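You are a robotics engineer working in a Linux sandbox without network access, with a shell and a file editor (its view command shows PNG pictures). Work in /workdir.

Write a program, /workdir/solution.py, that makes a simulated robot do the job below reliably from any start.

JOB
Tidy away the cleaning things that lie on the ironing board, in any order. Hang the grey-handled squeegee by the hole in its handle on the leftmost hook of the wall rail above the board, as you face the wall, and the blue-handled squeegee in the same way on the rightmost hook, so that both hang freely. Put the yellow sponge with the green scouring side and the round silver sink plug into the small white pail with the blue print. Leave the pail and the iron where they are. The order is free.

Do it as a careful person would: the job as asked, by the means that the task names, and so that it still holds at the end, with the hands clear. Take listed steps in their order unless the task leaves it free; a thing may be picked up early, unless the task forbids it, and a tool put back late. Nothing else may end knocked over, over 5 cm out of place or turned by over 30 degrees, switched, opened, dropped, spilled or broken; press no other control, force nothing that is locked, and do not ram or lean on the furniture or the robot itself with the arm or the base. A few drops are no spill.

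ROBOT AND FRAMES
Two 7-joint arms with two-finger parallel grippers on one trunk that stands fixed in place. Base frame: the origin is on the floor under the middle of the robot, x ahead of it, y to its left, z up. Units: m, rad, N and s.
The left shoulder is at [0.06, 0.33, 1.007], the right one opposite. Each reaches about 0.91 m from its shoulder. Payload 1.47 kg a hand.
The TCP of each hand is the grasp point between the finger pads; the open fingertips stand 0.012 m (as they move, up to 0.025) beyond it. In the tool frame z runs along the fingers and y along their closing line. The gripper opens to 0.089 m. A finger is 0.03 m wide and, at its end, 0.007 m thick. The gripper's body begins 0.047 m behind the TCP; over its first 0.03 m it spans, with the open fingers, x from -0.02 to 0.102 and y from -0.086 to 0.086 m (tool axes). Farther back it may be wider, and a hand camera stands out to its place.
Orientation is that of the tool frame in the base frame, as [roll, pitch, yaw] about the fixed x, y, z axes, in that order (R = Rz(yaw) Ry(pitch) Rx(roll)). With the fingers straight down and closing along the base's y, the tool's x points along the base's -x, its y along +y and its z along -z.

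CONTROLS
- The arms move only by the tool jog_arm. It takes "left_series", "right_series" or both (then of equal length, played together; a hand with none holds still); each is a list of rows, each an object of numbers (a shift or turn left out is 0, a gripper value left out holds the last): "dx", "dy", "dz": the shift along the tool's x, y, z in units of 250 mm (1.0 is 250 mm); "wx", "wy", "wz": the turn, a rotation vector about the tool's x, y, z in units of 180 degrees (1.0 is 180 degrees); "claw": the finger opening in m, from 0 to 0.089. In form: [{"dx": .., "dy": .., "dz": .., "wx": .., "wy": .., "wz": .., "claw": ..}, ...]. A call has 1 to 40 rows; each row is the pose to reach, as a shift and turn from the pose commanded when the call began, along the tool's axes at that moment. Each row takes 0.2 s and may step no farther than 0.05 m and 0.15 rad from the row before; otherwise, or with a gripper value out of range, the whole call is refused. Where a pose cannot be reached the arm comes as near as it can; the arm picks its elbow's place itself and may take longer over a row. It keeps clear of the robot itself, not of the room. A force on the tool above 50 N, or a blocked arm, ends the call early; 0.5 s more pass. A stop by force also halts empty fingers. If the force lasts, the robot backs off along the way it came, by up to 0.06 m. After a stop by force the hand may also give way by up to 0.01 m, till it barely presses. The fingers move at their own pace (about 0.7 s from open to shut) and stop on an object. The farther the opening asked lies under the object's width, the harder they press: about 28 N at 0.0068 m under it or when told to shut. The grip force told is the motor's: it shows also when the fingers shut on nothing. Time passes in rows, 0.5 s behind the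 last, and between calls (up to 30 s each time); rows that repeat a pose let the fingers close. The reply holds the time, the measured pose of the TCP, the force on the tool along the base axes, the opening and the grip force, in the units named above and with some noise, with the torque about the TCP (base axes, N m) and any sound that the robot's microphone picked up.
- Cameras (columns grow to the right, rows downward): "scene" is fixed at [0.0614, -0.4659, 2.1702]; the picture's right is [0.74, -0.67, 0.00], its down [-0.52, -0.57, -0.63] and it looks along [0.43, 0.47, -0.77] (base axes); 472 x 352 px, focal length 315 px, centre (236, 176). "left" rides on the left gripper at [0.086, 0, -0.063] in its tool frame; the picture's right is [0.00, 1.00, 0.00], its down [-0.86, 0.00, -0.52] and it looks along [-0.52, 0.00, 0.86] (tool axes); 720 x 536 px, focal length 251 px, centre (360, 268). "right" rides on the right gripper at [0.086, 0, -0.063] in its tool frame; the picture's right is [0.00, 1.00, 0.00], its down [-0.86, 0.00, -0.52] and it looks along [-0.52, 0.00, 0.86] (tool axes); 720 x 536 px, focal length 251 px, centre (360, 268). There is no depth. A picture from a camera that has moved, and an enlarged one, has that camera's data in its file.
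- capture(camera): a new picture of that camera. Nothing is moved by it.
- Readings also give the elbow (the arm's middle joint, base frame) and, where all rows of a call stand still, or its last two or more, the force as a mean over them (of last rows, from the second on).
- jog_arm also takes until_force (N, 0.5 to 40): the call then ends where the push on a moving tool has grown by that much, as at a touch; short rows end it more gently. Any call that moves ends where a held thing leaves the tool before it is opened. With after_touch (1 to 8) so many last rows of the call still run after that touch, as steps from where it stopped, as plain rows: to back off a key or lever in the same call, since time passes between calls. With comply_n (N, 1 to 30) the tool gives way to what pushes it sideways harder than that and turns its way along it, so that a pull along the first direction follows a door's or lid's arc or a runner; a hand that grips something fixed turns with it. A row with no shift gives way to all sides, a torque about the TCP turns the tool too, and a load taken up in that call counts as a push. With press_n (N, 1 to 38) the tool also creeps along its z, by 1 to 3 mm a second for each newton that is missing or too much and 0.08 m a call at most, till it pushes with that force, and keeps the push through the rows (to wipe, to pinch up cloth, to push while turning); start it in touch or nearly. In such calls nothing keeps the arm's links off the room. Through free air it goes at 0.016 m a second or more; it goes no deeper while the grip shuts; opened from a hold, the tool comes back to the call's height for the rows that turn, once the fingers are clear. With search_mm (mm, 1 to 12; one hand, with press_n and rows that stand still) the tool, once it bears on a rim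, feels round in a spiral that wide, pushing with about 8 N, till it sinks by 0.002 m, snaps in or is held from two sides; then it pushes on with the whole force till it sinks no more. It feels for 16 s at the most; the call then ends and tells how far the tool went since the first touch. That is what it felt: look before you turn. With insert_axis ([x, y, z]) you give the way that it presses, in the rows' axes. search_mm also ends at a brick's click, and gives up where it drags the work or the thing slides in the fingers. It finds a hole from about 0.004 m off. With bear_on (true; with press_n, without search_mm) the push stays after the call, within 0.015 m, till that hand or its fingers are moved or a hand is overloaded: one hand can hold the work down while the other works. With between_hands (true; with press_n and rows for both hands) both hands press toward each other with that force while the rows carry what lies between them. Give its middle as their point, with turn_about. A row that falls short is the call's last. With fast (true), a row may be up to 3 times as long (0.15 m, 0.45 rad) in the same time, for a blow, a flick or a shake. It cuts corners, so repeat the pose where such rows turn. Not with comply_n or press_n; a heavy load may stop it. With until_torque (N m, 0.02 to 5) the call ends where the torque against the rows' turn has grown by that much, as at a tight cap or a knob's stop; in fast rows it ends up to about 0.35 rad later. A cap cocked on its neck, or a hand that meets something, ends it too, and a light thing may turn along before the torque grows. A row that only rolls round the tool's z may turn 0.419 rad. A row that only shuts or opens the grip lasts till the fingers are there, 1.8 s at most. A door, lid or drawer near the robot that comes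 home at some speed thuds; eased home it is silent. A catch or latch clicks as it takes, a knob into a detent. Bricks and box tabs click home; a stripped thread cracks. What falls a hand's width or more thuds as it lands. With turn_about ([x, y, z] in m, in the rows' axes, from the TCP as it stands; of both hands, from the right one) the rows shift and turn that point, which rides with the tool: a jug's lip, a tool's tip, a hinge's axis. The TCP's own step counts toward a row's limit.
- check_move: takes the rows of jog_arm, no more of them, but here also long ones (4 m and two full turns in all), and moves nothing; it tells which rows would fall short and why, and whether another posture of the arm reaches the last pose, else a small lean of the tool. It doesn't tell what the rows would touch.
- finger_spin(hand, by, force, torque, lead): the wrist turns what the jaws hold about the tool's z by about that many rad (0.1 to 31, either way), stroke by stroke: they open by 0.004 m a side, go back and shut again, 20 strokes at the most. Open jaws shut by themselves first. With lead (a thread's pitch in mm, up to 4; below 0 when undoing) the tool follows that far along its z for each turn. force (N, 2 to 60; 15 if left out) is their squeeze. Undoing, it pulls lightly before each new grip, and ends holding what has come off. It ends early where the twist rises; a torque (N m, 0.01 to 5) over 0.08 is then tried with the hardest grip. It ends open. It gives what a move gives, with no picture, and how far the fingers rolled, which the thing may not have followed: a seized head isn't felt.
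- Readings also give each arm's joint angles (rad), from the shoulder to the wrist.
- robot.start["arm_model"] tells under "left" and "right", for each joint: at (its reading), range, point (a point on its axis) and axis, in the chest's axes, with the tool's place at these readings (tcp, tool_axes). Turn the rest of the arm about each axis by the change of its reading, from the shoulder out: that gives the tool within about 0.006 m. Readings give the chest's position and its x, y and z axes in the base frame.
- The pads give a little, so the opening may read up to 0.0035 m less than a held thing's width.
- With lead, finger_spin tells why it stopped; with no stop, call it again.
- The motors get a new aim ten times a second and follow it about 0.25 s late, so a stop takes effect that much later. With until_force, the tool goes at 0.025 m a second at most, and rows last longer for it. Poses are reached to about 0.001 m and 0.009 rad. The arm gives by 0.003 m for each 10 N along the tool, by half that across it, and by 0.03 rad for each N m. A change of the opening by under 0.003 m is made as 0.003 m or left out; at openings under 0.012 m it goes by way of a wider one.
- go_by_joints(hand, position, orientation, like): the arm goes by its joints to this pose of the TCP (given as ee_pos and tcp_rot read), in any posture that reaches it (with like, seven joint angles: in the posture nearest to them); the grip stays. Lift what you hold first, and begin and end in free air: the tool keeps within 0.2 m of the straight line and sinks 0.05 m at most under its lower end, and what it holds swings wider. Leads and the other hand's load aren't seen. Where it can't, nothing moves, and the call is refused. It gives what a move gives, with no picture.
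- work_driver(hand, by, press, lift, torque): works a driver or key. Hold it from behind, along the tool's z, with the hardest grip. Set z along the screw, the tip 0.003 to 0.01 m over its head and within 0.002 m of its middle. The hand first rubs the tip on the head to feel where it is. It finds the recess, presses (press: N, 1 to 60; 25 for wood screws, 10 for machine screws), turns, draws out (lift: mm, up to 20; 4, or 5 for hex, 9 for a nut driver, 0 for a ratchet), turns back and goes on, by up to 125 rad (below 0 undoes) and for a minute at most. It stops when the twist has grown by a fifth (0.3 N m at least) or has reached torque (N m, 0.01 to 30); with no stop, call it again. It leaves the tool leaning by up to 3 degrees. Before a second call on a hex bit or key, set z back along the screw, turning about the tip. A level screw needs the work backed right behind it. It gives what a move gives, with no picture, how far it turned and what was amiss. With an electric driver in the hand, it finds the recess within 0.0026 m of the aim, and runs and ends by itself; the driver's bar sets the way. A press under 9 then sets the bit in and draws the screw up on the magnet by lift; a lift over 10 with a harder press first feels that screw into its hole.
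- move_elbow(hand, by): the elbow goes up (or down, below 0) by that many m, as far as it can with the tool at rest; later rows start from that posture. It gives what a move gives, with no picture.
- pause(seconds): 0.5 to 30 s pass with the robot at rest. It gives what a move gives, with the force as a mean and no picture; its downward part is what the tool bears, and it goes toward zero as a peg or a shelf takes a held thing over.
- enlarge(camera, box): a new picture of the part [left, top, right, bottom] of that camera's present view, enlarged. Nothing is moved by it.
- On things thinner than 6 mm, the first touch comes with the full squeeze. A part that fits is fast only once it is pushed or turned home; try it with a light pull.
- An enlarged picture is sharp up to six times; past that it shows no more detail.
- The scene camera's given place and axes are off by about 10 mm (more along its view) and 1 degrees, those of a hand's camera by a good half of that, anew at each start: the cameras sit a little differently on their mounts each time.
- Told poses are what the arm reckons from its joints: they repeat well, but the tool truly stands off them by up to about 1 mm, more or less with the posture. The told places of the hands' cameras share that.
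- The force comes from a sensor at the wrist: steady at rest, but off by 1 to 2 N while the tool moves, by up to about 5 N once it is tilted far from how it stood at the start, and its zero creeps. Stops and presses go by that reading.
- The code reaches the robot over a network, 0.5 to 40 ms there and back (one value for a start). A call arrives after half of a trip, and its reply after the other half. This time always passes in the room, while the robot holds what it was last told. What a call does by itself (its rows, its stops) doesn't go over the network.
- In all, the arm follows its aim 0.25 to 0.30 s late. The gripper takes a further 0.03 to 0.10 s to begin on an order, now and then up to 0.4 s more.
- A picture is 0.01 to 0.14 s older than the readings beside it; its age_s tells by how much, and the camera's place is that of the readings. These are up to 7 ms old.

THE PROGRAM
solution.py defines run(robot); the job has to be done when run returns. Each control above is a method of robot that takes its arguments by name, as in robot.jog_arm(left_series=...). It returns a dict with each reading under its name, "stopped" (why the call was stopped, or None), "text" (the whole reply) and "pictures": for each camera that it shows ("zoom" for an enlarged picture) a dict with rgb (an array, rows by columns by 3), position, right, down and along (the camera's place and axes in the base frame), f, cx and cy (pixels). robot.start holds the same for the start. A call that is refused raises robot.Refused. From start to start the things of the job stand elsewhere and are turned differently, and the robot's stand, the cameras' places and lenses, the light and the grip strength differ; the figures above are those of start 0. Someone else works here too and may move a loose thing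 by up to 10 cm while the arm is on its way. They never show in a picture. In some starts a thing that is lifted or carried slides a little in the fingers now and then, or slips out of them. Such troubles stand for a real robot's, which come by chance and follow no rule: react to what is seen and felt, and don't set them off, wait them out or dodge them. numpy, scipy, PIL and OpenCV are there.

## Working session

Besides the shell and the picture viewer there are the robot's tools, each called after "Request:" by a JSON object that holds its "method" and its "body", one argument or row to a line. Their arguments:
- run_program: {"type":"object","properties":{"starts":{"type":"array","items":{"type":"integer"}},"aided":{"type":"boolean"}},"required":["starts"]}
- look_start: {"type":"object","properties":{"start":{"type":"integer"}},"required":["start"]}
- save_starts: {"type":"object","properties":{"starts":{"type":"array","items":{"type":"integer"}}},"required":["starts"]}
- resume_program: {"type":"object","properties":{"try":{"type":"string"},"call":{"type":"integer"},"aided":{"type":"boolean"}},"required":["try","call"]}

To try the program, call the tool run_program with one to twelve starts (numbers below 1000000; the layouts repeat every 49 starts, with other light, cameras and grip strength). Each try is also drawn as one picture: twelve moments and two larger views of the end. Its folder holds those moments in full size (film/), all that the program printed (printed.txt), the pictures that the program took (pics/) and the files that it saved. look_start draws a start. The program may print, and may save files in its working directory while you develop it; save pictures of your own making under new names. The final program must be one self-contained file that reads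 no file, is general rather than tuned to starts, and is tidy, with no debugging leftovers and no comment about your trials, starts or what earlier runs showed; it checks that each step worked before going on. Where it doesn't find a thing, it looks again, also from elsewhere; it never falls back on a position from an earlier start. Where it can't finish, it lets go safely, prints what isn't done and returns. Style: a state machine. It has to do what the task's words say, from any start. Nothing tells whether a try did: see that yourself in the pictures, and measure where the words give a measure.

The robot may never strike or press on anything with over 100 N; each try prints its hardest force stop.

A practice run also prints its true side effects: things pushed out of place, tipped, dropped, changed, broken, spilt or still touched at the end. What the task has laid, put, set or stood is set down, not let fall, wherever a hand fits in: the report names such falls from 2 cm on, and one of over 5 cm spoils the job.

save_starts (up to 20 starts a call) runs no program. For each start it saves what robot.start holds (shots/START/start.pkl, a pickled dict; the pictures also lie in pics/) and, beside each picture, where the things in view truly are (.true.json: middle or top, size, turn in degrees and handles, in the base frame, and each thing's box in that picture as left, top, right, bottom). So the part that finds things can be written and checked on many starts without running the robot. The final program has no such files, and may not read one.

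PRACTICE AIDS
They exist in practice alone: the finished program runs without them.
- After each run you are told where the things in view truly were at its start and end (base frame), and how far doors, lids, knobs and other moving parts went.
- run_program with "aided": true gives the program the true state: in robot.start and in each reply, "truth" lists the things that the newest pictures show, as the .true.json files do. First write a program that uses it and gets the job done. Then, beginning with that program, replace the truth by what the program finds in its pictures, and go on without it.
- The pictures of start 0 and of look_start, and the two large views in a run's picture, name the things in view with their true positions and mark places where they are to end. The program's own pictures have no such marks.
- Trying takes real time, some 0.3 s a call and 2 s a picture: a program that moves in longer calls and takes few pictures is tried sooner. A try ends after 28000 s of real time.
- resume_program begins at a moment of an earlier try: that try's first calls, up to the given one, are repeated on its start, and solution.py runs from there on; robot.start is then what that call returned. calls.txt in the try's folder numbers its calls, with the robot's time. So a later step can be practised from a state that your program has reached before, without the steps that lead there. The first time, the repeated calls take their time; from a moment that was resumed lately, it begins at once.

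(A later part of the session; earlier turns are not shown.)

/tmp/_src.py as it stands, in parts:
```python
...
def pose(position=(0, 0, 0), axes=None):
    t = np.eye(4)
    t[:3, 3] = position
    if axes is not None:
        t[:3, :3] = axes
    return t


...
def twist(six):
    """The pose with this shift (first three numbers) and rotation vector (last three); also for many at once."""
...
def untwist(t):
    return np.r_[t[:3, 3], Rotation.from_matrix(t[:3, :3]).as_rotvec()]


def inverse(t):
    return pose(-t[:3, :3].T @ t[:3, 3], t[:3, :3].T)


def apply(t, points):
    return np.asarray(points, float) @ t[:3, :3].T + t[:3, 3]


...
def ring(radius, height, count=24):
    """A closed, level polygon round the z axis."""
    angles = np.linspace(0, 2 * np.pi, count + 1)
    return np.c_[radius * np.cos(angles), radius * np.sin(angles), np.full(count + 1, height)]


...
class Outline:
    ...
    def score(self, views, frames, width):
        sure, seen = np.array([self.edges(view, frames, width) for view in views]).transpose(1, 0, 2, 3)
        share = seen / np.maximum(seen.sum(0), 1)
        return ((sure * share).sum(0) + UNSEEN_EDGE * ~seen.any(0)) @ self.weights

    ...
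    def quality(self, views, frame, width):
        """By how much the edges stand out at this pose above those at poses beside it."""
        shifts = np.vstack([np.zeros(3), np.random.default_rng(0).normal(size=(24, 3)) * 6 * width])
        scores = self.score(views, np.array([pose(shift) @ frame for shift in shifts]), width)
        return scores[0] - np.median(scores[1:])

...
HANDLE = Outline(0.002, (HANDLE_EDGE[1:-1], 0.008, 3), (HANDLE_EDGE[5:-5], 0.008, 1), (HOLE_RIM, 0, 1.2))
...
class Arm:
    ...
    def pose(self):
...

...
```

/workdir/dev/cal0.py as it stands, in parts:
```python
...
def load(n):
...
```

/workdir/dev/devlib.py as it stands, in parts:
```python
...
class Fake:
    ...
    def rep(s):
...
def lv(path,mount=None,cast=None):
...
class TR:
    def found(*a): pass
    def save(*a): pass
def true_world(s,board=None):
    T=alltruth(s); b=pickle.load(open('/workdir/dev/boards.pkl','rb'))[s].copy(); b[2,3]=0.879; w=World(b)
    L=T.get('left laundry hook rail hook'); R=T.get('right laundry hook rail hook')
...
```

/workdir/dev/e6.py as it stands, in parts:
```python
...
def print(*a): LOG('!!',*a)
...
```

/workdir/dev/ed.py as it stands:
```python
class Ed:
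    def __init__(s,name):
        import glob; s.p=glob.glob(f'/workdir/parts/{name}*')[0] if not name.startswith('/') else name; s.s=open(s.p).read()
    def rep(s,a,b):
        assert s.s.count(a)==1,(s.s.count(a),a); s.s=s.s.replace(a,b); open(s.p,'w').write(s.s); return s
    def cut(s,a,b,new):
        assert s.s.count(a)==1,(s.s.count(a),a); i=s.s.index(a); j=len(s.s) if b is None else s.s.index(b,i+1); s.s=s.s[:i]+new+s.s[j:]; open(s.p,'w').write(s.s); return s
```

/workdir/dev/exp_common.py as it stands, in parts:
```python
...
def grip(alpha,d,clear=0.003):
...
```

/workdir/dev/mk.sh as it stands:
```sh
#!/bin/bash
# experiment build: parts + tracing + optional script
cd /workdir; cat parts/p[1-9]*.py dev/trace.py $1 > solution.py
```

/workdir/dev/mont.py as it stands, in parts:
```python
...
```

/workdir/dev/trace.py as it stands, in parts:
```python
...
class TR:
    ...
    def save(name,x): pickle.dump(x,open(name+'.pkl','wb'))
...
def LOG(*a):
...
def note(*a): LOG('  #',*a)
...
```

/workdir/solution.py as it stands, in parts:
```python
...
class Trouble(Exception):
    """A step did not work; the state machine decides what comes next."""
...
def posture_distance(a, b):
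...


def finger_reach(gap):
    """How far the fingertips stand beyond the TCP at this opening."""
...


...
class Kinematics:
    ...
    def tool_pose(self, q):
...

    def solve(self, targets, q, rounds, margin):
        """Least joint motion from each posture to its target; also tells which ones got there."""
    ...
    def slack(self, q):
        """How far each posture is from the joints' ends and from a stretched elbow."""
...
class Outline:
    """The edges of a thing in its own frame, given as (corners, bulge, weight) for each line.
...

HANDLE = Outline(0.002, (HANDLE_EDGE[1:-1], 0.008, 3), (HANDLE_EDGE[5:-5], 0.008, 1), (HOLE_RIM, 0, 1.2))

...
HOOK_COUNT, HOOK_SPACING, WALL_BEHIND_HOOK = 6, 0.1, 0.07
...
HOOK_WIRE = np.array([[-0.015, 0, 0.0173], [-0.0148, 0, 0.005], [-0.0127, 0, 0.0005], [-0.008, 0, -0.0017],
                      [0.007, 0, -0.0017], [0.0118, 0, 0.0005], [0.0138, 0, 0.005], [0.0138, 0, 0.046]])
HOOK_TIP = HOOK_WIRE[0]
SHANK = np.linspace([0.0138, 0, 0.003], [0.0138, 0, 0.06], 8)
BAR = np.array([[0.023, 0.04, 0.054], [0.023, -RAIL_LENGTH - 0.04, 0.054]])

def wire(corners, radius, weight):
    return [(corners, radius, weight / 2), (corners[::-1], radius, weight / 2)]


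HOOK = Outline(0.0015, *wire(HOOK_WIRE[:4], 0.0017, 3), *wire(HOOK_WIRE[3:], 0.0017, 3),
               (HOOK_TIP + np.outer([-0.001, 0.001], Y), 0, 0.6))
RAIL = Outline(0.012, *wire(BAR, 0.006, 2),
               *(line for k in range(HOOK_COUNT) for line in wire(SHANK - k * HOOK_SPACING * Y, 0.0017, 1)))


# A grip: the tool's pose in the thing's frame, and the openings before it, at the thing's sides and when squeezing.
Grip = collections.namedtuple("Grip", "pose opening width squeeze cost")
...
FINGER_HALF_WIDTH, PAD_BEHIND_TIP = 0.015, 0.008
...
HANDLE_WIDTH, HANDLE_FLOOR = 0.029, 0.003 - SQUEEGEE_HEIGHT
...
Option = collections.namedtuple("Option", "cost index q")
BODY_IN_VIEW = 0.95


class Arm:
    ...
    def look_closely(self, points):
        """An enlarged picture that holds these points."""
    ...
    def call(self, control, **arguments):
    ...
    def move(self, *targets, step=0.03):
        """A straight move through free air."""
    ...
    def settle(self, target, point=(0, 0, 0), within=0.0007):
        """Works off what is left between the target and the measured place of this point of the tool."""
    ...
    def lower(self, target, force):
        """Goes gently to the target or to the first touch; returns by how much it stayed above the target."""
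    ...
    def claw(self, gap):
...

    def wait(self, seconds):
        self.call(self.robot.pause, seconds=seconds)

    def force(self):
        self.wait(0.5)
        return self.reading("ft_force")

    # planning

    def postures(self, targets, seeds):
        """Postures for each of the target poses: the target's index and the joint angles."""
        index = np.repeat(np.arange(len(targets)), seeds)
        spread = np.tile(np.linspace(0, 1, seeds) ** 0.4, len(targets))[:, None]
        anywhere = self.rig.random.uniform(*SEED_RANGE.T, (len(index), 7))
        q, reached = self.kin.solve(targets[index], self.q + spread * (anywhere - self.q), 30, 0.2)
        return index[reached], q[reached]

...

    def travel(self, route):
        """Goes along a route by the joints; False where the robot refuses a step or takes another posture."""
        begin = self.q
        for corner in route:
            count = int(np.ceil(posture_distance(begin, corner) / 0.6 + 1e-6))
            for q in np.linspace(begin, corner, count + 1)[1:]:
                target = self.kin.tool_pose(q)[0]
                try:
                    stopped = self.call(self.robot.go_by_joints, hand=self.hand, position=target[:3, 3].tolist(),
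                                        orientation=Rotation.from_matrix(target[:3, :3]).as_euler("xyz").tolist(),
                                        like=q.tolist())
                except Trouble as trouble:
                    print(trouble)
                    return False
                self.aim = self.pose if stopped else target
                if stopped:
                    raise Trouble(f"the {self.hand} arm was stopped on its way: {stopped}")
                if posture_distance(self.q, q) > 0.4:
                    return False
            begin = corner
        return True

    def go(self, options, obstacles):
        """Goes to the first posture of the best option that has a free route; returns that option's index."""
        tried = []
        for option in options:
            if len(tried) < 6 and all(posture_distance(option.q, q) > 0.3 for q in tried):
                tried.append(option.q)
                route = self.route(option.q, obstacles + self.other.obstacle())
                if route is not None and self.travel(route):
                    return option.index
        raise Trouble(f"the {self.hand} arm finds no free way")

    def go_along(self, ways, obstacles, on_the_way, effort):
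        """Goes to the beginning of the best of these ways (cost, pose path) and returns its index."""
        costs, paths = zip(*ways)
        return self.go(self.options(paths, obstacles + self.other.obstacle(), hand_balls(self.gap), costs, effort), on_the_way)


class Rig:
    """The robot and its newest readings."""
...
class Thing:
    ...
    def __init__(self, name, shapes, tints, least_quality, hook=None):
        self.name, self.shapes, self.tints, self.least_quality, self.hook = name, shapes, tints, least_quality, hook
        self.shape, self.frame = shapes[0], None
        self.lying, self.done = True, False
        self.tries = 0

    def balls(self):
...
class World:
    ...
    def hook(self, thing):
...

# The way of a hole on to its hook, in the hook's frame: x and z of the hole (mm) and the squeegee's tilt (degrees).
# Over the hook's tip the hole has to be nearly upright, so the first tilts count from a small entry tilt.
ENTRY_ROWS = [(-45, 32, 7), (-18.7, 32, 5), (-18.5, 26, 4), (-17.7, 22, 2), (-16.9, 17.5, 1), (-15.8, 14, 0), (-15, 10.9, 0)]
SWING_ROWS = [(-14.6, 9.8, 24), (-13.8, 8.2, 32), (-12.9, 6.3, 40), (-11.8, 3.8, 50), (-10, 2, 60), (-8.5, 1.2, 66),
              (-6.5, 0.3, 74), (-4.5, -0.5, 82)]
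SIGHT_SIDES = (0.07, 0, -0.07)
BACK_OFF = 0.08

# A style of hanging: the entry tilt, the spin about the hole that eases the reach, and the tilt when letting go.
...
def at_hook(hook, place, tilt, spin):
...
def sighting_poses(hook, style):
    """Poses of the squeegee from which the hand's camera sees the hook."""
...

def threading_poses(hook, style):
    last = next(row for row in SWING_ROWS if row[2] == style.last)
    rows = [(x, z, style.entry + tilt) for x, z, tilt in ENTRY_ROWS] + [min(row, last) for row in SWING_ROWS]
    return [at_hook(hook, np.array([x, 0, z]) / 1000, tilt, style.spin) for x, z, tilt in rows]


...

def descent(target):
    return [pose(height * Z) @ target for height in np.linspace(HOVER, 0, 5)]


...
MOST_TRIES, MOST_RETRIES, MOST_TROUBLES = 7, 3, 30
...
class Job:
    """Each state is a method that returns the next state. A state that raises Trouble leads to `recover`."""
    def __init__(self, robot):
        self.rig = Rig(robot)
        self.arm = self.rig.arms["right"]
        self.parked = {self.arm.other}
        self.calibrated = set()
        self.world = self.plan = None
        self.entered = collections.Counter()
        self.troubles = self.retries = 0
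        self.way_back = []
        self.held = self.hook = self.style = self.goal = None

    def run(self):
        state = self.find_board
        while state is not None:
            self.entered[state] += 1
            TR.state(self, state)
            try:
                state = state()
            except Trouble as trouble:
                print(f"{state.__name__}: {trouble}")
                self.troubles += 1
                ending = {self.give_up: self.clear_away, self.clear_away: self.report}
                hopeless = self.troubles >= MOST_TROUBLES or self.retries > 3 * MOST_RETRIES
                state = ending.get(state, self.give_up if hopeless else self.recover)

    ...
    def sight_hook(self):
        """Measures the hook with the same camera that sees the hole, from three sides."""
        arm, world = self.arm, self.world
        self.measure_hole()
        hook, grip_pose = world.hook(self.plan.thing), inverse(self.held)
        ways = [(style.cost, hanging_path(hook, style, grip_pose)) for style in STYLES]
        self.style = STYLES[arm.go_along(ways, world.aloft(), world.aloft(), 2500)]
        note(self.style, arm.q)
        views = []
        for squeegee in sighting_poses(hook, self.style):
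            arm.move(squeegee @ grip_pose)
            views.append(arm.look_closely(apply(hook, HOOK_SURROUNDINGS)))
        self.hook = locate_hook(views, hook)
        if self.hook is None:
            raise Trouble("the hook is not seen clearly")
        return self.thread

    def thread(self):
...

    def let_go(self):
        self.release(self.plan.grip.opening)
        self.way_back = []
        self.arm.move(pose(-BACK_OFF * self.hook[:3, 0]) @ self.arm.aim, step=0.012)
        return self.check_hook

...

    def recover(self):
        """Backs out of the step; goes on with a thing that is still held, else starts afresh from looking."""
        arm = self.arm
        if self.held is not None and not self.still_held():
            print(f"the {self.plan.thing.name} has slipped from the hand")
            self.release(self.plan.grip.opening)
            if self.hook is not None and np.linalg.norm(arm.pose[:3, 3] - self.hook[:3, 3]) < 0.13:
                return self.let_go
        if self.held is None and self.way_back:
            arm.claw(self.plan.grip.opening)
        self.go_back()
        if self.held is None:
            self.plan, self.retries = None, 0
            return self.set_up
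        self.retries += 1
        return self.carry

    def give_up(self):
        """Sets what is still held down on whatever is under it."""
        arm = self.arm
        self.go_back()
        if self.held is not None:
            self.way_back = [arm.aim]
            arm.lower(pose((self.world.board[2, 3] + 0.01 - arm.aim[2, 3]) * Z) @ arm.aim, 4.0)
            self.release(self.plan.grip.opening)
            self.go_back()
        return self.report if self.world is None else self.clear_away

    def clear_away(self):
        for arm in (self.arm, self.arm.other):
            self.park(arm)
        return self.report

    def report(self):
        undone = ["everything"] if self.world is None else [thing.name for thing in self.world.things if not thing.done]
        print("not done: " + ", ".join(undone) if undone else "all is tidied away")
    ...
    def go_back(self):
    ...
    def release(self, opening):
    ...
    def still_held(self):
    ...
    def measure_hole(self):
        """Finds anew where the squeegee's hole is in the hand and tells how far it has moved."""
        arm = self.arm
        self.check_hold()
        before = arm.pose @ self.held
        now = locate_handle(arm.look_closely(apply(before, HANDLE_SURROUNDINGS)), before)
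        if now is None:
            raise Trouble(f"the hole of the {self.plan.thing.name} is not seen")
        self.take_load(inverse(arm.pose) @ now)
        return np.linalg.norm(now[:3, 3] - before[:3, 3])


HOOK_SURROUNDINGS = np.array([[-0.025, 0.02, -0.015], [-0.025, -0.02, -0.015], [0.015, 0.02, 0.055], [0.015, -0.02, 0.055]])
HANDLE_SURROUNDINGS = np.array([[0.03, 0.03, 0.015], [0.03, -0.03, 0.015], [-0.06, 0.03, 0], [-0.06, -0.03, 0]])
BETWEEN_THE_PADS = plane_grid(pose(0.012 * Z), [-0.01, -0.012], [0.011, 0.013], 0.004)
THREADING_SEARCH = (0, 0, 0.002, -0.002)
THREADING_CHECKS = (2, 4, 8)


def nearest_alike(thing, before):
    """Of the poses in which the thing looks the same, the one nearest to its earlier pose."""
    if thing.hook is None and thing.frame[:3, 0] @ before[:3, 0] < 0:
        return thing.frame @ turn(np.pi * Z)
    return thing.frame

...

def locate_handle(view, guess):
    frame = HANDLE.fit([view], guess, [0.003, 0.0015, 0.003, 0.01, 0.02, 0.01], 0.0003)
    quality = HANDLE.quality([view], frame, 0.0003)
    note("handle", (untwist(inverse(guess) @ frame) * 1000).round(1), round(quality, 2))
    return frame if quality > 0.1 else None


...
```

```bash
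cd /workdir && cat /tmp/plan_*.txt | grep -c . ; grep STUCK /tmp/plan_*.txt; for r in 026_start39 026_start6 026_start18; do echo == $r; grep -E "thread [0-9]|handle|Style|hook \[|pull|!!|stopped" runs/$r/log.txt | sed -E 's/\[[^][]*\]$//' | sed -E 's/ +/ /g' | cut -c1-110 | awk '/thread [0-9]/{printf "%s;", $0; next}{print}' | sed 's/ # thread//g' | head -34; done
```

```text
41
== 026_start39
!! grasp: the fingers did not close on the sink plug
 # handle [-1.2 0.1 3.1 4.1 6.1 4.6] 0.36
 # Style(entry=14, spin=0, last=82, cost=0.24) 
 # hook [0.5903 0.1997 1.5553] [2.1 0.1 1.7] 0.35
 # handle [ 0.2 -0.2 -0.8 3.8 -0.1 -1.4] 0.42
 # handle [-0.3 -0.1 0.3 4. 7.3 -1. ] 0.4
 0 [-1.7 -0.1 1.1] [0. 0. 0.] ; 1 [-3.1 0.4 1. ] [0. 0. 0.] ; 2 [-0.8 -0.2 -0.5] [-0.5 0.1 -0.1] ; # handle [ 0.2 0.4 1.1 -0.4 -17.2 2.5] 0.39
 3 [ 0.2 0. -0.3] [-0.5 0.1 -0.1] ; 4 [ 0.1 -0.3 1.6] [-0.5 0.1 -0.1] ; # handle [ -0.5 -0.4 1.4 -3.6 -13.7 0.5] 0.39
 5 [-1.3 -0.3 0.1] [-0.5 0.1 -0.1] ; 6 [-4.7 -0. 0.4] [-0.5 0.1 -0.1] ; 7 [-3.7 0.3 1.4] [-1.1 0.1 -0.5] ; 8 [-1.3 -0.2 -0.8] [-1.5 0.1 -0.9] ; # handle [ -0.7 0.6 3.3 0.2 -40.5 2.7] 0.36
 9 [-0.9 -0.4 0.2] [-1.5 0.1 -0.9] ; 10 [-1.8 0.1 -0.6] [-1.5 0.1 -0.9] ; 11 [-0.3 -0.2 -0.2] [-1.5 0.1 -0.9] ; 12 [-0.1 0. -0. ] [-1.5 0.1 -0.9] ; # pull -0.0
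 # pull -0.1
 # pull -0.0
 # pull 0.5
 # pull 2.4
 # pull 3.4
 # handle [-0.1 -0.2 2.2 2.1 6.5 -7.6] 0.45
 # Style(entry=8, spin=0, last=82, cost=0.0) 
 # hook [ 0.5906 -0.3012 1.5561] [ 3.6 -0.8 2.6] 0.19
 # handle [-0.4 -0.1 0.3 4.4 -0.2 2.7] 0.35
 # handle [ 0.5 -0.1 -1. 1.7 -9. 4.9] 0.34
 0 [ 0.1 -0.3 0.2] [0. 0. 0.] ; 1 [ 0.3 -0.4 0. ] [0. 0. 0.] ; 2 [-0.1 -0.4 0. ] [0. 0. 0.] ; # handle [ 0.1 -0.1 0.3 1.2 -0.1 -3.2] 0.31
 3 [ 0. -0.3 -0. ] [0. 0. 0.] ; 4 [ 0.2 -0.4 1.1] [0. 0. 0.] ; # handle [ 0.5 -0.1 -0.4 -1.7 5.3 -3.4] 0.29
 5 [ 0.3 -0.4 0.2] [0. 0. 0.] ; 6 [ 0.2 -0.1 0.2] [0. 0. 0.] ; 7 [-0.4 -0.4 1. ] [0. 0. 0.] ; 8 [ 0.1 -0. 2.2] [0. 0. 0.] ; # handle [-1.7 0.5 2.3 -3.2 -5.5 9.2] 0.32
 9 [-4.8 -0. -1.4] [0. 0. 0.] ; 10 [-1. -0.7 0.8] [-0.4 -0. -0.6] ; 11 [ 1. -0.6 0.3] [-0.4 -0. -0.6] ; 12 [ 1. -0.8 0.1] [-0.4 -0. -0.6] ; # pull 0.0
 # pull 0.1
 # pull 0.1
 # pull 0.2
 # pull 1.6
 # pull 3.9
!! all is tidied away
== 026_start6
 # handle [ -1.1 -1.4 2.3 0.7 -16.4 -9.2] 0.36
 # Style(entry=20, spin=0, last=82, cost=0.48) 
 # hook [0.5903 0.2008 1.5551] [ 0.4 -0.7 0.3] 0.31
 # handle [ 0.6 -0.1 -0.1 4.4 2.6 -3. ] 0.4
 # handle [ 0.4 0. -0.6 3.7 5.7 -4.3] 0.4
 0 [-0.4 -0.4 -0. ] [0. 0. 0.] ; 1 [-1.7 -0.6 1. ] [0. 0. 0.] ; 2 [-1.9 -0.6 0.6] [0. 0. 0.] ; # handle [ -0.5 0. 2.3 3.8 -18.4 6.4] 0.4
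 3 [-2.2 -0.6 0.1] [0. 0. 0.] ; 4 [-0.2 -0.5 -0.2] [-0.3 -0.1 -0.1] ; # handle [ 0.1 0.2 0.8 -2.2 -26.3 3.6] 0.38
 5 [-0.8 -0.4 0. ] [-0.3 -0.1 -0.1] ; 6 [-3.2 -0.3 0.8] [-0.3 -0.1 -0.1] ; 7 [-3. -0.5 0. ] [-0.7 -0.1 -0.4] ; 8 [ 0. -0.1 0.6] [-1.1 -0.2 -0.7] ; # handle [ -0.4 0.9 0.8 -0.3 -12. 7.3] 0.39
 9 [-0.6 0. 0.2] [-1.1 -0.2 -0.7] ; 10 [-1. -0.5 0.5] [-1.1 -0.2 -0.7] ; 11 [-0.2 -0.2 0.5] [-1.1 -0.2 -0.7] ; 12 [-0.6 -0.2 0.6] [-1.1 -0.2 -0.7] ; # pull -0.3
 # pull 0.3
 # pull 0.1
 # pull 0.5
 # pull 4.3
 # handle [-0.6 -1.7 0.5 0.3 14.3 -8.3] 0.45
!! a move of the right arm was refused: it found no way there; nothing moved
!! a move of the right arm was refused: it found no way there; nothing moved
 # Style(entry=8, spin=0, last=82, cost=0.0) 
 # hook [ 0.5914 -0.3 1.5544] [ 1.4 -1.6 -0.4] 0.27
 # handle [ 0.6 0.3 -0.5 1.6 -4.4 -0.9] 0.39
 # handle [-0.7 -0.2 1.5 -0.9 -8.7 -1.5] 0.37
 0 [ 0.4 0.3 -0.2] [0. 0. 0.] ; 1 [ 0. -0.1 -0.3] [0. 0. 0.] ; 2 [ 0.2 -0. 0.2] [0. 0. 0.] ; # handle [ 0.6 0.3 -1.1 2.4 -0.9 2.6] 0.37
 3 [-0. 0.2 -0.2] [0. 0. 0.] ; 4 [-0.1 0.1 0.4] [0. 0. 0.] ; # handle [-0.6 -0.1 1. -3.4 2.5 1.8] 0.36
 5 [-2.2 -0.1 -1. ] [0. 0. 0.] ; 6 [-1.2 -0.6 -0.2] [-0.3 -0. -0.1] ; 7 [-4.4 -0.6 0.3] [-0.3 -0. -0.1] ; 8 [-0.5 -1.2 0.3] [-0.8 -0.1 -0.6] ; # handle [ -1.4 0.7 1.4 -4.8 -20. 7.3] 0.36
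 9 [-2.8 -1. -0.1] [-0.8 -0.1 -0.6] ; 10 [-2.8 -0.9 0.1] [-1. -0.3 -0.9] ; 11 [-3.4 -1. 0.6] [-1.2 -0.4 -1.3] ; 12 [-3.6 -0.8 1.4] [-1.3 -0.5 -1.8] ; # pull -0.0
 # pull -0.1
 # pull 1.5
 # pull 3.8
!! all is tidied away
== 026_start18
 # handle [-1.7 0.2 2.5 4. 8.1 -2.1] 0.39
 # Style(entry=20, spin=36, last=82, cost=0.9942857142857142) 
 # hook [ 0.6999 -0.2761 1.5565] [ 2.2 -0.7 1.9] 0.35
 # handle [-0. -0.5 0.4 3.2 4.2 -6. ] 0.43
 # handle [-0. 0.3 0.1 0.4 2.3 3.3] 0.43
 0 [ 0. -0.4 -0.5] [0. 0. 0.] ; 1 [-0.5 0.4 -1. ] [0. 0. 0.] ; 2 [-1.8 -0.5 -0.7] [0. 0. 0.] ; # handle [ 4.8 0.4 9.2 -3.4 -36.7 10.4] 0.31
!! thread: the hole does not go on to the hook
 # handle [ -5.8 0.2 3.4 -0.7 -77. -2.8] 0.37
 # Style(entry=20, spin=36, last=82, cost=0.9942857142857142) 
 # hook [ 0.6993 -0.2759 1.5569] [ 1.6 -1. 2.3] 0.31
 # handle [ -0.2 -0.4 1.6 1.8 -49.8 -2.1] 0.42
 # handle [ -0.3 -0.1 -0.3 0.9 -18.7 -0.8] 0.43
 0 [-0.6 -0.4 0.4] [0. 0. 0.] ; 1 [-0.5 -0. 0.3] [0. 0. 0.] ; 2 [-0.2 -1.1 0.5] [0. 0. 0.] ; # handle [ 0.3 0.6 0.7 2.7 -13.9 1.5] 0.42
 3 [-2.1 -0.9 1.7] [0. 0. 0.] ; 4 [-2.3 -1.5 1.1] [-0.2 -0.3 -0.1] ; # handle [ 0.2 -0.5 1. 3.3 -14.7 -1.9] 0.4
 5 [-0.8 -2.3 0.4] [-0.3 -0.7 -0.1] ; 6 [ 1.4 -1.8 14. ] [-0.2 -1. -0.1] ; 7 [-1.5 -8.4 33.4] [ 0.1 -1.2 0.1] ;!! thread: the hole does not go on to the hook
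 stopped: stopped in row 4 (right hand): the force on the tool passed its limit at 65 N (the readings are from
!! recover: the right hand did not get there: stopped in row 4 (right hand): the force on the tool passed its 
 # handle [ 6.7 -3.2 -0.1 0.8 -7.7 -17.5] 0.14
!! sight_hook: the right arm finds no free way
 # handle [ 5.1 -0.2 -0.6 3.9 -10.3 -1.2] 0.16
!! sight_hook: the right arm finds no free way
 stopped: stopped (right hand): the force on the tool passed its limit at 72 N (the readings are from after th
!! go_to_place: the right arm was stopped on its way: stopped (right hand): the force on the tool passed its l
 stopped: stopped (right hand): the force on the tool passed its limit at 62 N (the readings are from after th
!! go_to_place: the right arm was stopped on its way: stopped (right hand): the force on the tool passed its l
 stopped: stopped (right hand): the force on the tool passed its limit at 63 N (the readings are from after th
!! go_to_place: the right arm was stopped on its way: stopped (right hand): the force on the tool passed its l
 stopped: stopped (right hand): the force on the tool passed its limit at 59 N (the readings are from after th
!! go_to_place: the right arm was stopped on its way: stopped (right hand): the force on the tool passed its l
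 stopped: stopped (right hand): the force on the tool passed its limit at 85 N (the readings are from after th
!! go_to_place: the right arm was stopped on its way: stopped (right hand): the force on the tool passed its l
 stopped: stopped (right hand): the force on the tool passed its limit at 104 N (the readings are from after t
!! go_to_place: the right arm was stopped on its way: stopped (right hand): the force on the tool passed its l
 stopped: stopped (right hand): the force on the tool passed its limit at 64 N (the readings are from after th
```

```bash
cd /workdir && python - <<'E'
import sys; sys.path.insert(0,'dev')
from ed import Ed
# fit about a pivot
Ed('p4').cut('    def fit(self','    def quality','''    def fit(self, views, frame, spread, finest, rounds=14, pivot=np.zeros(3)):
        """The pose near the frame that fits the pictures best.

        `spread` tells how far the thing may be shifted along its axes, and turned round them at the pivot.
        """
        def varied(amounts):
            return frame @ pose(pivot) @ twist(amounts * spread) @ pose(-pivot)

        random = np.random.default_rng(0)
        farthest = max(max(spread[:3]), max(spread[3:]) * np.linalg.norm(pivot))
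        widths = np.geomspace(max(0.3 * farthest, finest), finest, rounds - 4)
        mean, cover = np.zeros(6), np.eye(6)
        for width in np.r_[widths, [finest] * 4]:
            trials = mean + random.normal(size=(180, 6)) @ np.linalg.cholesky(cover + 1e-9 * np.eye(6)).T
            trials[0] = mean
            scores = self.score(views, varied(trials), width) - 0.002 * (trials ** 2).sum(1)
            best = trials[np.argsort(-scores)[:18]]
            mean = np.average(best, axis=0, weights=0.8 ** np.arange(18))
            cover = 0.25 * cover + 0.9 * np.cov(best.T)
        return varied(mean)

''')
Ed('p5').rep('HOLE_RIM = ring(0.0043, 0.009, 12)','HOLE_RIM = ring(0.0044, 0.009, 24)')
E
cat > dev/t_h3.py <<'E'
from devlib import *
# in-air zooms: refit with the pivot model from the recorded guess, with and without a disturbed guess
rng=np.random.default_rng(1); out=[]
for r in sys.argv[1:]:
    for f in sorted(glob.glob(f'runs/{r}/v*_thread_*.pkl'))[:12]:
        v=lv(f); d=pickle.load(open(f,'rb')); g=v.tool@d['held']; piv=apply(inverse(d['held']),0.017*Z)
        fit=lambda g:HANDLE.fit([v],g,[0.003,0.001,0.0015,0.01,0.06,0.012],0.0003,18,piv)
        a=fit(g); errs=[]
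        for k in range(3):
            g2=a@pose(piv)@twist(rng.normal(size=6)*[0.004,0.0005,0.001,0.005,0.08,0.005])@pose(-piv)
            errs.append(np.linalg.norm((inverse(a)@fit(g2))[:3,3])*1e3)
        print(r,v.name[:4],(untwist(inverse(g)@a)*1e3).round(1),'q %.2f'%HANDLE.quality([v],a,0.0003),np.round(errs,1),(apply(inverse(a),apply(v.tool,0.017*Z))*1e3).round(1))
E
python dev/t_h3.py 026_start39 026_start18
```

```text
026_start39 v043 [ 0.2 -0.2 -0.9  1.9  2.  -1.3] q 0.42 [0.3 0.1 0. ] [-68.5  -0.    2.9]
026_start39 v044 [-0.2 -0.1  0.2  1.4  5.1  0. ] q 0.41 [0.  0.  0.9] [-68.2   0.1   2.4]
026_start39 v045 [  0.2   0.4   1.4  -1.5 -35.9   2.8] q 0.39 [0.2 0.1 0. ] [-68.3  -0.2   3.2]
026_start39 v046 [ -0.7  -0.4   1.6  -2.3 -21.8  -0.1] q 0.40 [0.  1.1 1.2] [-67.6   0.2   2.1]
026_start39 v047 [ -0.7   0.6   3.3   1.4 -50.2   3.6] q 0.38 [0.  0.1 1.8] [-67.1  -0.1   1.9]
026_start39 v059 [ 0.2 -0.2 -0.4 -0.9  7.1 -3.8] q 0.30 [1.1 0.8 0.2] [-69.6  -0.5   2.6]
026_start39 v060 [ 0.7 -0.1 -1.   1.   5.8  2.1] q 0.34 [1.7 0.1 1.7] [-69.7   0.1   2.9]
026_start39 v061 [ 1.1 -0.2 -0.9  1.7  8.  -1.7] q 0.31 [1.4 0.1 1.1] [-70.6   0.4   4.2]
026_start39 v062 [ 0.   0.   0.  -0.3  2.9  1.4] q 0.31 [0.1 1.7 0.1] [-69.7   0.3   3.4]
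026_start39 v063 [ -0.5   0.4   1.    0.4 -16.1  10.9] q 0.31 [0.1 0.8 0.8] [-69.6   0.5   3.8]
026_start18 v037 [ 0.9 -0.4 -0.5 -1.2 15.3 -5. ] q 0.43 [0.9 0.2 2.9] [-74.7  -0.1   2. ]
026_start18 v038 [ 0.1  0.3 -0.1  0.8  3.6  3.7] q 0.43 [0.3 0.2 0.2] [-73.9  -0.2   1.7]
026_start18 v039 [  -0.1    0.4   12.5   -1.3 -169.7    7.2] q 0.39 [0.3 0.9 0.8] [-74.5   0.    1.7]
026_start18 v044 [  1.5  -0.3  -0.3   1.2 -31.5  -0.1] q 0.41 [0.9 0.2 3. ] [-74.9   0.1   0.2]
026_start18 v045 [ -0.3  -0.1  -0.3  -0.4 -13.4  -1.1] q 0.43 [0.  0.  0.1] [-73.    0.    0.9]
026_start18 v046 [ 0.9  0.6 -0.1  0.1 -6.3 -0.2] q 0.42 [0.1 0.1 0.1] [-73.9  -0.5   1.7]
026_start18 v047 [  0.3  -0.4   0.7   0.5 -15.9  -1.9] q 0.41 [0.9 0.1 0.5] [-73.6  -0.1   1.9]
```

```bash
cd /workdir && sed -i 's/^        fit=lambda g:.*/        sp=np.array([0.003,0.001,0.0015,0.01,0.06,0.012]); fit=lambda g:HANDLE.fit([v],HANDLE.fit([v],g,sp,0.0003,14,piv),sp*[.5,.3,.5,.5,.4,.4],0.0003,14,piv)/' dev/t_h3.py && time python dev/t_h3.py 026_start39 026_start18
```

```text
026_start39 v043 [-0.7 -0.2  0.2  3.  -0.9 -0.3] q 0.41 [0.  0.  1.3] [-67.6   0.    2. ]
026_start39 v044 [-0.3 -0.1  0.3  0.8  8.9 -0.4] q 0.41 [0. 0. 0.] [-68.2   0.1   2.1]
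026_start39 v045 [  0.1   0.4   1.1   0.2 -17.9   2.9] q 0.40 [1.1 0.  0. ] [-68.3  -0.2   2.3]
026_start39 v046 [ -0.7  -0.4   1.6  -4.9 -21.    0.1] q 0.40 [0.1 0.1 0. ] [-67.6   0.2   2.1]
026_start39 v047 [ -0.7   0.6   3.3   1.8 -51.9   3.5] q 0.38 [0.  0.2 0.3] [-67.1  -0.1   2. ]
026_start39 v059 [-0.6 -0.   0.6  3.6 -3.7  3. ] q 0.35 [0.1 1.8 0.5] [-68.8  -0.1   2.3]
026_start39 v060 [ 0.7 -0.1 -0.9  0.7  6.6  2.3] q 0.34 [0.4 0.1 0.1] [-69.7   0.2   2.8]
026_start39 v061 [ 0.2 -0.1  0.2  2.2  2.7 -3.3] q 0.31 [0.  0.1 0.1] [-69.7   0.2   3.6]
026_start39 v062 [0.  0.  0.  1.9 3.3 1.3] q 0.31 [0.6 0.1 0.1] [-69.7   0.3   3.4]
026_start39 v063 [ -1.3   0.4   1.8   0.9 -19.7   5.8] q 0.29 [0.8 0.5 0.6] [-68.8   0.1   3.2]
026_start18 v037 [ 0.8 -0.4 -0.4  1.1 16.1 -5.3] q 0.43 [0.1 0.  0.1] [-74.6  -0.1   1.8]
026_start18 v038 [-0.   0.3  0.1 -0.5  2.1  3.6] q 0.43 [0.  0.1 0. ] [-73.8  -0.2   1.6]
026_start18 v039 [  -0.8    0.4   13.2    1.4 -183.3    7.3] q 0.40 [0.  0.2 0. ] [-73.9   0.    1.9]
026_start18 v044 [ -0.4  -0.4   2.   -0.3 -65.3  -3.9] q 0.43 [1.1 0.  0. ] [-73.1  -0.    0.3]
026_start18 v045 [ -0.3  -0.1  -0.3   0.7 -18.2  -0.7] q 0.43 [0.  0.3 0. ] [-73.    0.    1.1]
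026_start18 v046 [  0.2   0.6   0.8   2.4 -14.    2.5] q 0.43 [0.3 1.2 1.1] [-73.2  -0.3   1.4]
026_start18 v047 [ -0.2  -0.5   1.5   0.9 -22.   -1.6] q 0.42 [0.5 0.5 0.5] [-73.   -0.    1.6]
real	0m10.150s
user	0m9.621s
sys	0m0.180s
```

```bash
cd /workdir && python - <<'E'
import sys; sys.path.insert(0,'dev')
from ed import Ed
e=Ed('p8')
e.cut("# The way of a hole on to its hook","SWING_ROWS",'''# The way of a hole on to its hook, in the hook's frame (mm and degrees). Over the tip the hole is nearly upright:
# how far under its middle its axis crosses the wire, its height, and what is added to the entry tilt.
ENTRY_ROWS = [(9, 32, 4), (9, 26, 4), (7, 22, 2), (4.75, 17.5, 1), (2.5, 14, 0), (0, 10.9, 0)]
# Then the squeegee swings down: the hole's x and z, and the tilt.
''')
e.rep("SIGHT_SIDES = (0.07, 0, -0.07)\n","SIGHT_SIDES = (0.07, 0, -0.07)\nFEEL_FROM = np.array([-0.0365, 0, 0.009])\n")
e.cut("def threading_poses","def descent",'''def feeling_poses(hook, style):
    """Poses with the handle's end just before the hook: level with its prong, and above it."""
    return [at_hook(hook, [FEEL_FROM[0], 0, z], style.entry + ENTRY_ROWS[0][2], style.spin)
            for z in (FEEL_FROM[2], ENTRY_ROWS[0][1] / 1000)]


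def entry_poses(hook, style):
    return [at_hook(hook, [HOOK_TIP[0] - under / 1000 * np.sin(np.radians(style.entry + tilt)), 0, z / 1000],
                    style.entry + tilt, style.spin) for under, z, tilt in ENTRY_ROWS]


def swing_poses(hook, style):
    return [at_hook(hook, [x / 1000, 0, z / 1000], tilt, style.spin) for x, z, tilt in SWING_ROWS if tilt <= style.last]


def hanging_path(hook, style, grip_pose):
    """The tool's path at the hook: sighting, feeling, threading, swinging and backing off."""
    swing = swing_poses(hook, style)
    swing += swing[-1:] * (len(SWING_ROWS) - len(swing))
    return np.array(sighting_poses(hook, style) + feeling_poses(hook, style) + entry_poses(hook, style)[::2] + swing
                    + [pose(-BACK_OFF * hook[:3, 0]) @ swing[-1]]) @ grip_pose


''')
e=Ed('p5')
e.rep("HOOK_TIP = HOOK_WIRE[0]\n","HOOK_TIP, WIRE_RADIUS = HOOK_WIRE[0], 0.0017\n")
e.cut("def wire(","# A grip:",'''def wire(corners, radius, weight):
    return [(corners, radius, weight / 2), (corners[::-1], radius, weight / 2)]


HOOK = Outline(0.0015, *wire(HOOK_WIRE[:4], WIRE_RADIUS, 3), *wire(HOOK_WIRE[3:], WIRE_RADIUS, 3),
               (HOOK_TIP + np.outer([-0.001, 0.001], Y), 0, 0.6))
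RAIL = Outline(0.012, *wire(BAR, 0.006, 2),
               *(line for k in range(HOOK_COUNT) for line in wire(SHANK - k * HOOK_SPACING * Y, WIRE_RADIUS, 1)))


''')
e.rep("HANDLE = Outline(0.002","HANDLE_END, END_RADIUS = 0.0066, 0.008\nHANDLE = Outline(0.002")

e=Ed('p6')
e.rep('''    # planning
''','''    def feel(self, way, farthest, force):
        """Goes that way in very small steps till it is held with this force; False where nothing holds it."""
        unloaded = self.force()
        for _ in range(int(farthest / FEELING_STEP)):
            self.move(pose(FEELING_STEP * way) @ self.aim)
            met = (unloaded - self.force()) @ way
            note("feel", round(met, 1))
            if met > force:
                return True
        return False

    # planning
''')
e.rep("BODY_IN_VIEW = 0.95\n","BODY_IN_VIEW = 0.95\nFEELING_STEP = 0.0006\n")
e.cut("    def travel(self","    def go(self",'''    def travel(self, route):
        """Goes along a route; False where the robot refuses a step or takes another posture.

        Straight moves are the more foreseeable, so they are used for as long as they keep to the route's postures.
        """
        corners = [self.q] + route
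        ahead = [q for a, b in zip(corners, corners[1:])
                 for q in np.linspace(a, b, int(posture_distance(a, b) / 0.15) + 2)[1:]]
        while ahead:
            tools, q, count = self.kin.tool_pose(np.array(ahead)), self.q[None], 0
            while count < len(ahead):
                after, reached = self.kin.solve(tools[count], q, 10, 0.0)
                if not reached[0] or posture_distance(after[0], ahead[count]) > 0.25 or self.kin.slack(after[0]) < 0.1:
                    break
                q, count = after, count + 1
            if count:
                self.move(*tools[:count], step=0.04)
                TR.jogged(self, q[0], ahead[count - 1], count)
            else:
                count = min(3, len(ahead))
                if not self.go_by_joints(ahead[count - 1]):
                    return False
            if posture_distance(self.q, ahead[count - 1]) > 0.5:
                return False
            ahead = ahead[count:]
        return True

    def go_by_joints(self, q):
        target = self.kin.tool_pose(q)[0]
        try:
            stopped = self.call(self.robot.go_by_joints, hand=self.hand, position=target[:3, 3].tolist(),
                                orientation=Rotation.from_matrix(target[:3, :3]).as_euler("xyz").tolist(), like=q.tolist())
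        except Trouble as trouble:
            print(trouble)
            return False
        self.aim = self.pose if stopped else target
        if stopped:
            raise Trouble(f"the {self.hand} arm was stopped on its way: {stopped}")
        return True

''')

e=Ed('p7')
e.rep("        self.tries = 0\n","        self.tries = self.threadings = 0\n")

e=Ed('p9')
e.cut("        return self.thread\n","    def let_go",'''        return self.feel_hook

    def feel_hook(self):
        """Touches the hook with the handle's end: that tells their distance better than the pictures do."""
        arm, toward = self.arm, self.hook[:3, 0]
        level_with, above = feeling_poses(self.hook, self.style)
        self.measure_hole()
        self.way_back = [arm.aim]
        arm.move(pose(-0.005 * toward) @ level_with @ inverse(self.held))
        self.measure_hole()
        arm.move(level_with @ inverse(self.held), step=0.005)
        if not arm.feel(toward, 0.011, 1.2):
            raise Trouble("the hook is not felt")
        squeegee = inverse(self.hook) @ arm.pose @ self.held
        end = squeegee[0, 3] + HANDLE_END * np.hypot(*squeegee[:2, 0]) + END_RADIUS
        note("touch", round((end + WIRE_RADIUS - HOOK_TIP[0]) * 1000, 1), self.style)
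        self.hook = self.hook @ pose((end + WIRE_RADIUS - HOOK_TIP[0]) * X)
        arm.move(*(squeegee @ inverse(self.held) for squeegee in feeling_poses(self.hook, self.style)), step=0.008)
        return self.thread

    def thread(self):
        """Brings the hole down over the hook's tip. A handle that comes down on the tip instead turns in the fingers."""
        arm, thing = self.arm, self.plan.thing
        self.hook = self.hook @ pose(THREADING_SEARCH[thing.threadings % len(THREADING_SEARCH)])
        thing.threadings += 1
        above, *inward = entry_poses(self.hook, self.style)
        self.way_back.append(arm.aim)
        arm.move(above @ inverse(self.held), step=0.008)
        arm.settle(arm.aim, self.held[:3, 3])
        self.unloaded, self.aside = arm.force(), np.zeros(3)
        for k, squeegee in enumerate(inward):
            self.way_back.append(arm.aim)
            self.guide(squeegee)
            if k in THREADING_CHECKS and self.measure_hole() > 0.003:
                raise Trouble("the hole has missed the hook")
        return self.swing

    def swing(self):
        """Swings the threaded squeegee down. From here on the hook has it, and there is no way back."""
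        self.way_back = []
        for k, squeegee in enumerate(swing_poses(self.hook, self.style)):
            self.guide(squeegee)
            if k % 3 == 1:
                self.measure_hole()
        return self.test_hook

    def test_hook(self):
        """A light pull down the handle: the hook has to hold against it."""
        arm = self.arm
        if not arm.feel(-(arm.pose @ self.held)[:3, 0], 0.008, 2.5):
            self.way_back = [pose(-BACK_OFF * self.hook[:3, 0]) @ arm.aim]
            raise Trouble("the hook does not hold the squeegee")
        return self.let_go

''')
e.rep("        self.held = self.hook = self.style = self.goal = None\n","        self.held = self.goal = None\n        self.hook = self.style = self.unloaded = self.aside = None\n")
e.rep("hopeless = self.troubles >= MOST_TROUBLES or self.retries > 3 * MOST_RETRIES","hopeless = self.troubles >= MOST_TROUBLES if self.held is None else self.retries > 3 * MOST_RETRIES")
e.cut("    def recover(self)","    def clear_away",'''    def recover(self):
        """Backs out of the step; goes on with a thing that is still held, else starts afresh from looking."""
        arm = self.arm
        if self.held is not None:
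            self.retries += 1
            on_hook = self.hook is not None and np.linalg.norm((inverse(self.hook) @ arm.pose @ self.held)[:3, 3]) < 0.027
            slipped = not self.still_held()
            if on_hook and (slipped or not self.way_back):
                return self.let_go
            if slipped:
                print(f"the {self.plan.thing.name} has slipped from the hand")
                self.release(self.plan.grip.opening)
        elif self.way_back:
            arm.claw(self.plan.grip.opening)
        self.go_back()
        if self.held is not None:
            return self.carry
        self.plan = None
        return self.set_up

    def give_up(self):
        """Sets what is still held down on the middle line of the board, or on whatever lies there."""
        arm = self.arm
        self.go_back()
        if self.held is not None:
            board = self.world.board
            x, y, height = apply(inverse(board) @ arm.pose, arm.load[:, :3].mean(0))
            arm.move(pose(board[:3, :2] @ [-x, np.clip(y, -0.7, -0.4) - y]) @ arm.aim)
            self.way_back = [arm.aim]
            arm.lower(pose(-height * Z) @ arm.aim, 4.0)
            self.release(self.plan.grip.opening)
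            self.go_back()
        return self.report if self.world is None else self.clear_away

''')
e.rep("        now = locate_handle(arm.look_closely(apply(before, HANDLE_SURROUNDINGS)), before)\n","        pads = apply(inverse(self.held), (finger_reach(HANDLE_WIDTH) - PAD_BEHIND_TIP) * Z)\n        now = locate_handle(arm.look_closely(apply(before, HANDLE_SURROUNDINGS)), before, pads)\n")
e.rep('''        return np.linalg.norm(now[:3, 3] - before[:3, 3])
''','''        return np.linalg.norm(now[:3, 3] - before[:3, 3])

    def guide(self, squeegee):
        """Brings the squeegee to this pose on the hook, giving way to the wire's push."""
        arm = self.arm
        for _ in range(4):
            arm.move(pose(self.aside) @ squeegee @ inverse(self.held), step=0.006)
            push = arm.force() - self.unloaded
            note("guide", (push @ squeegee[:3, :3]).round(1), (self.aside @ self.hook[:3, :3] * 1000).round(1))
            if np.linalg.norm(push) < 2.5:
                return
            self.aside += GIVE * push
        if np.linalg.norm(push) > 8:
            raise Trouble("the hole binds on the hook")
''')
e.rep("THREADING_SEARCH = (0, 0, 0.002, -0.002)\nTHREADING_CHECKS = (2, 4, 8)\n","THREADING_SEARCH = 0.0018 * np.array([0 * X, 0 * X, Y, -Y, -X, X])\nTHREADING_CHECKS = (1, 2, 4)\nGIVE = 0.00015\n")
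e.cut("def locate_handle","    quality = HANDLE",'''def locate_handle(view, guess, pads):
    """The squeegee may have slid in the fingers, and turned between their pads."""
    frame = guess
    for freedom in (1, 0.4):
        frame = HANDLE.fit([view], frame, freedom * np.array([0.003, 0.001, 0.0015, 0.012, 0.06, 0.012]), 0.0003, pivot=pads)
''')
e=Ed('/workdir/dev/trace.py')
e.rep("    calls=0\n","""    calls=0
    def jogged(arm,pred,plan,n):
        d=posture_distance(arm.q,pred); LOG('    jog',n,'pred %.2f plan %.2f'%(d,posture_distance(arm.q,plan)),*((pred.round(2),arm.q.round(2)) if d>0.2 else ()))
""")
e=Ed('/workdir/dev/devlib.py')
e.rep("    def save(*a): pass\n","    def save(*a): pass\n    def jogged(*a): pass\n")
E
cat > dev/e7.py <<'E'

# experiment: squeegees only, probing the hole's play on the wire
def _probe(job,label,axes):
    arm=job.arm; home=arm.aim; out=[]
    for a in axes:
        ends=[]
        for s in(1,-1):
            ok=arm.feel(s*a,0.006,1.0); ends.append(((arm.pose@job.held)[:3,3]@a) if ok else np.nan); arm.move(home)
        out.append('centre %.1f play %.1f'%((np.mean(ends)-(home@job.held)[:3,3]@a+job.aside@a)*1e3,(ends[0]-ends[1])*1e3))
    LOG('  # PROBE',label,out)
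_guide=Job.guide
def _guided(self,sq):
    _guide(self,sq)
    p=inverse(self.hook)@sq; z=p[2,3]*1e3
    if abs(z-17.5)<.1: _probe(self,'z17.5',[self.hook[:3,0],self.hook[:3,1]])
Job.guide=_guided
_choose=Job.choose
def choose(self):
    self.world.plug.tries=self.world.sponge.tries=99
    return _choose(self)
Job.choose=choose
E
bash dev/mk.sh dev/e7.py; python -m pyflakes solution.py 2>&1 | head; cat dev/fakerun.py | head -30
```

```text
python3.13: No module named pyflakes
from devlib import *
import devlib
class TR:
    def save(*a): pass
exec(open(sys.argv[1]).read())
_lr=locate_rail
for s in eval(sys.argv[2]):
    d,t=shot(s); T=alltruth(s); f=Fake(d,t)
    L=T.get('left laundry hook rail hook'); R=T.get('right laundry hook rail hook')
    yaw=np.radians((L or R)[0]['yaw']+90); l=np.array(L[0]['top']) if L else np.array(R[0]['top'])+0.5*heading(yaw+np.pi/2)
    locate_rail=lambda V,b: level(l,yaw); calibrate=lambda V,p: None
    t0=time.time()
    try: run(f)
    except Trouble as e: print('TROUBLE',e)
    print(s,'calls',f.calls,'travel %.1f'%f.travelled,'%.1fs'%(time.time()-t0))
```

Request:
{"method": "run_program", "body": {
  "starts": [6,18],
  "aided": true
}}

```text
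start 6: the program ran to its end; ended at 1057 s after 882 calls; force stops 1, the hardest at 61 N; side effects: none; picture: runs/028_start6/film.png
truly, at the start (base frame, m): plug middle [0.24, 0.034, 0.893], turned -90.0 degrees; yogurt pail middle [0.442, 0.163, 0.937], turned 6.0 degrees; squeegee middle [0.351, 0.415, 0.892], turned 179.0 degrees; left laundry hook rail hook top [0.59, 0.2, 1.555], turned -90.0 degrees; squeegee middle [0.348, -0.128, 0.892], turned 174.0 degrees; right laundry hook rail hook top [0.59, -0.3, 1.555], turned -90.0 degrees; sponge middle [0.22, 0.148, 0.895], turned 35.0 degrees; pail handle middle [0.447, 0.116, 0.949], turned to -0.0 degrees (shut 0.0, open 200.0); wool wash bottle middle [0.406, 0.657, 1.465], turned -117.0 degrees; wool wash bottle middle [0.502, 0.656, 1.465], turned -98.0 degrees; iron heat dial middle [0.375, 0.643, 0.939], turned to 0.0 degrees (shut 0.0, open 270.0)
truly, at the end (base frame, m): plug middle [0.24, 0.034, 0.893], turned -90.0 degrees; yogurt pail middle [0.442, 0.163, 0.937], turned 6.0 degrees; squeegee middle [0.585, 0.2, 1.472], turned 89.0 degrees; left laundry hook rail hook top [0.59, 0.2, 1.555], turned -90.0 degrees; squeegee middle [0.585, -0.301, 1.472], turned 95.0 degrees; right laundry hook rail hook top [0.59, -0.3, 1.555], turned -90.0 degrees; sponge middle [0.22, 0.148, 0.895], turned 35.0 degrees; wool wash bottle middle [0.406, 0.657, 1.465], turned -117.0 degrees; cedar balls box middle [0.397, 0.768, 1.43], turned -93.0 degrees; wool wash bottle middle [0.502, 0.656, 1.465], turned -98.0 degrees; cedar balls box middle [0.477, 0.769, 1.43], turned -89.0 degrees; iron middle [0.36, 0.643, 0.936], turned 0.0 degrees
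truly, parts that move: pail handle turns from 0 (shut) to 200 (open) degrees: -0 at the start, -0 to -0 on the way, -0 at the end; iron heat dial turns from 0 (shut) to 270 (open) degrees: 0 at the start, 0 to 0 on the way, 0 at the end
thread: the hole has missed the hook
thread: the hole has missed the hook
sight_hook: the left arm finds no free way
sight_hook: the left arm finds no free way
thread: the hole has missed the hook
sight_hook: the left arm finds no free way
sight_hook: the left arm finds no free way
sight_hook: the left arm finds no free way
thread: the hole has missed the hook
sight_hook: the left arm finds no free way
sight_hook: the left arm finds no free way
sight_hook: the left arm finds no free way
thread: the hole has missed the hook
thread: the hole has missed the hook
swing: the hole binds on the hook
check_hook: the right hand did not get there: stopped in row 7 (right hand): the force on the tool passed its limit at 61 N (the readings are from after the stop); the commanded pose is now the measured one
choose: not seen or out of reach: sink plug, sponge, blue squeegee
choose: not seen or out of reach: sink plug, sponge, blue squeegee
choose: not seen or out of reach: sink plug, sponge, blue squeegee
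not done: sink plug, sponge, blue squeegee

start 18: the program ran to its end; ended at 1057 s after 854 calls; force stops 0; side effects: none; picture: runs/028_start18/film.png
truly, at the start (base frame, m): plug middle [0.245, -0.324, 0.893], turned -139.0 degrees; yogurt pail middle [0.592, -0.284, 0.937], turned -134.0 degrees; squeegee middle [0.747, -0.103, 0.892], turned -21.0 degrees; left laundry hook rail hook top [0.7, -0.276, 1.555], turned -135.0 degrees; squeegee middle [0.329, -0.442, 0.892], turned -135.0 degrees; right laundry hook rail hook top [0.346, -0.629, 1.555], turned -135.0 degrees; sponge middle [0.469, -0.094, 0.895], turned 49.0 degrees; pail handle middle [0.558, -0.25, 0.949], turned to -0.0 degrees (shut 0.0, open 200.0); ironing board middle [0.471, -0.3, 0.439], turned -135.0 degrees
truly, at the end (base frame, m): plug middle [0.245, -0.324, 0.893], turned -139.0 degrees; yogurt pail middle [0.592, -0.284, 0.937], turned -134.0 degrees; squeegee middle [0.697, -0.272, 1.472], turned 44.0 degrees; left laundry hook rail hook top [0.7, -0.276, 1.555], turned -135.0 degrees; squeegee middle [0.343, -0.626, 1.472], turned 45.0 degrees; right laundry hook rail hook top [0.346, -0.629, 1.555], turned -135.0 degrees; sponge middle [0.469, -0.094, 0.895], turned 49.0 degrees
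truly, parts that move: pail handle turns from 0 (shut) to 200 (open) degrees: -0 at the start, -0 to -0 on the way, -0 at the end; iron heat dial turns from 0 (shut) to 270 (open) degrees: 0 at the start, 0 to 0 on the way, 0 at the end
thread: the hole has missed the hook
sight_hook: the right arm finds no free way
thread: the hole has missed the hook
sight_hook: the right arm finds no free way
thread: the hole has missed the hook
thread: the hole has missed the hook
sight_hook: the right arm finds no free way
sight_hook: the right arm finds no free way
not done: sink plug, sponge
```

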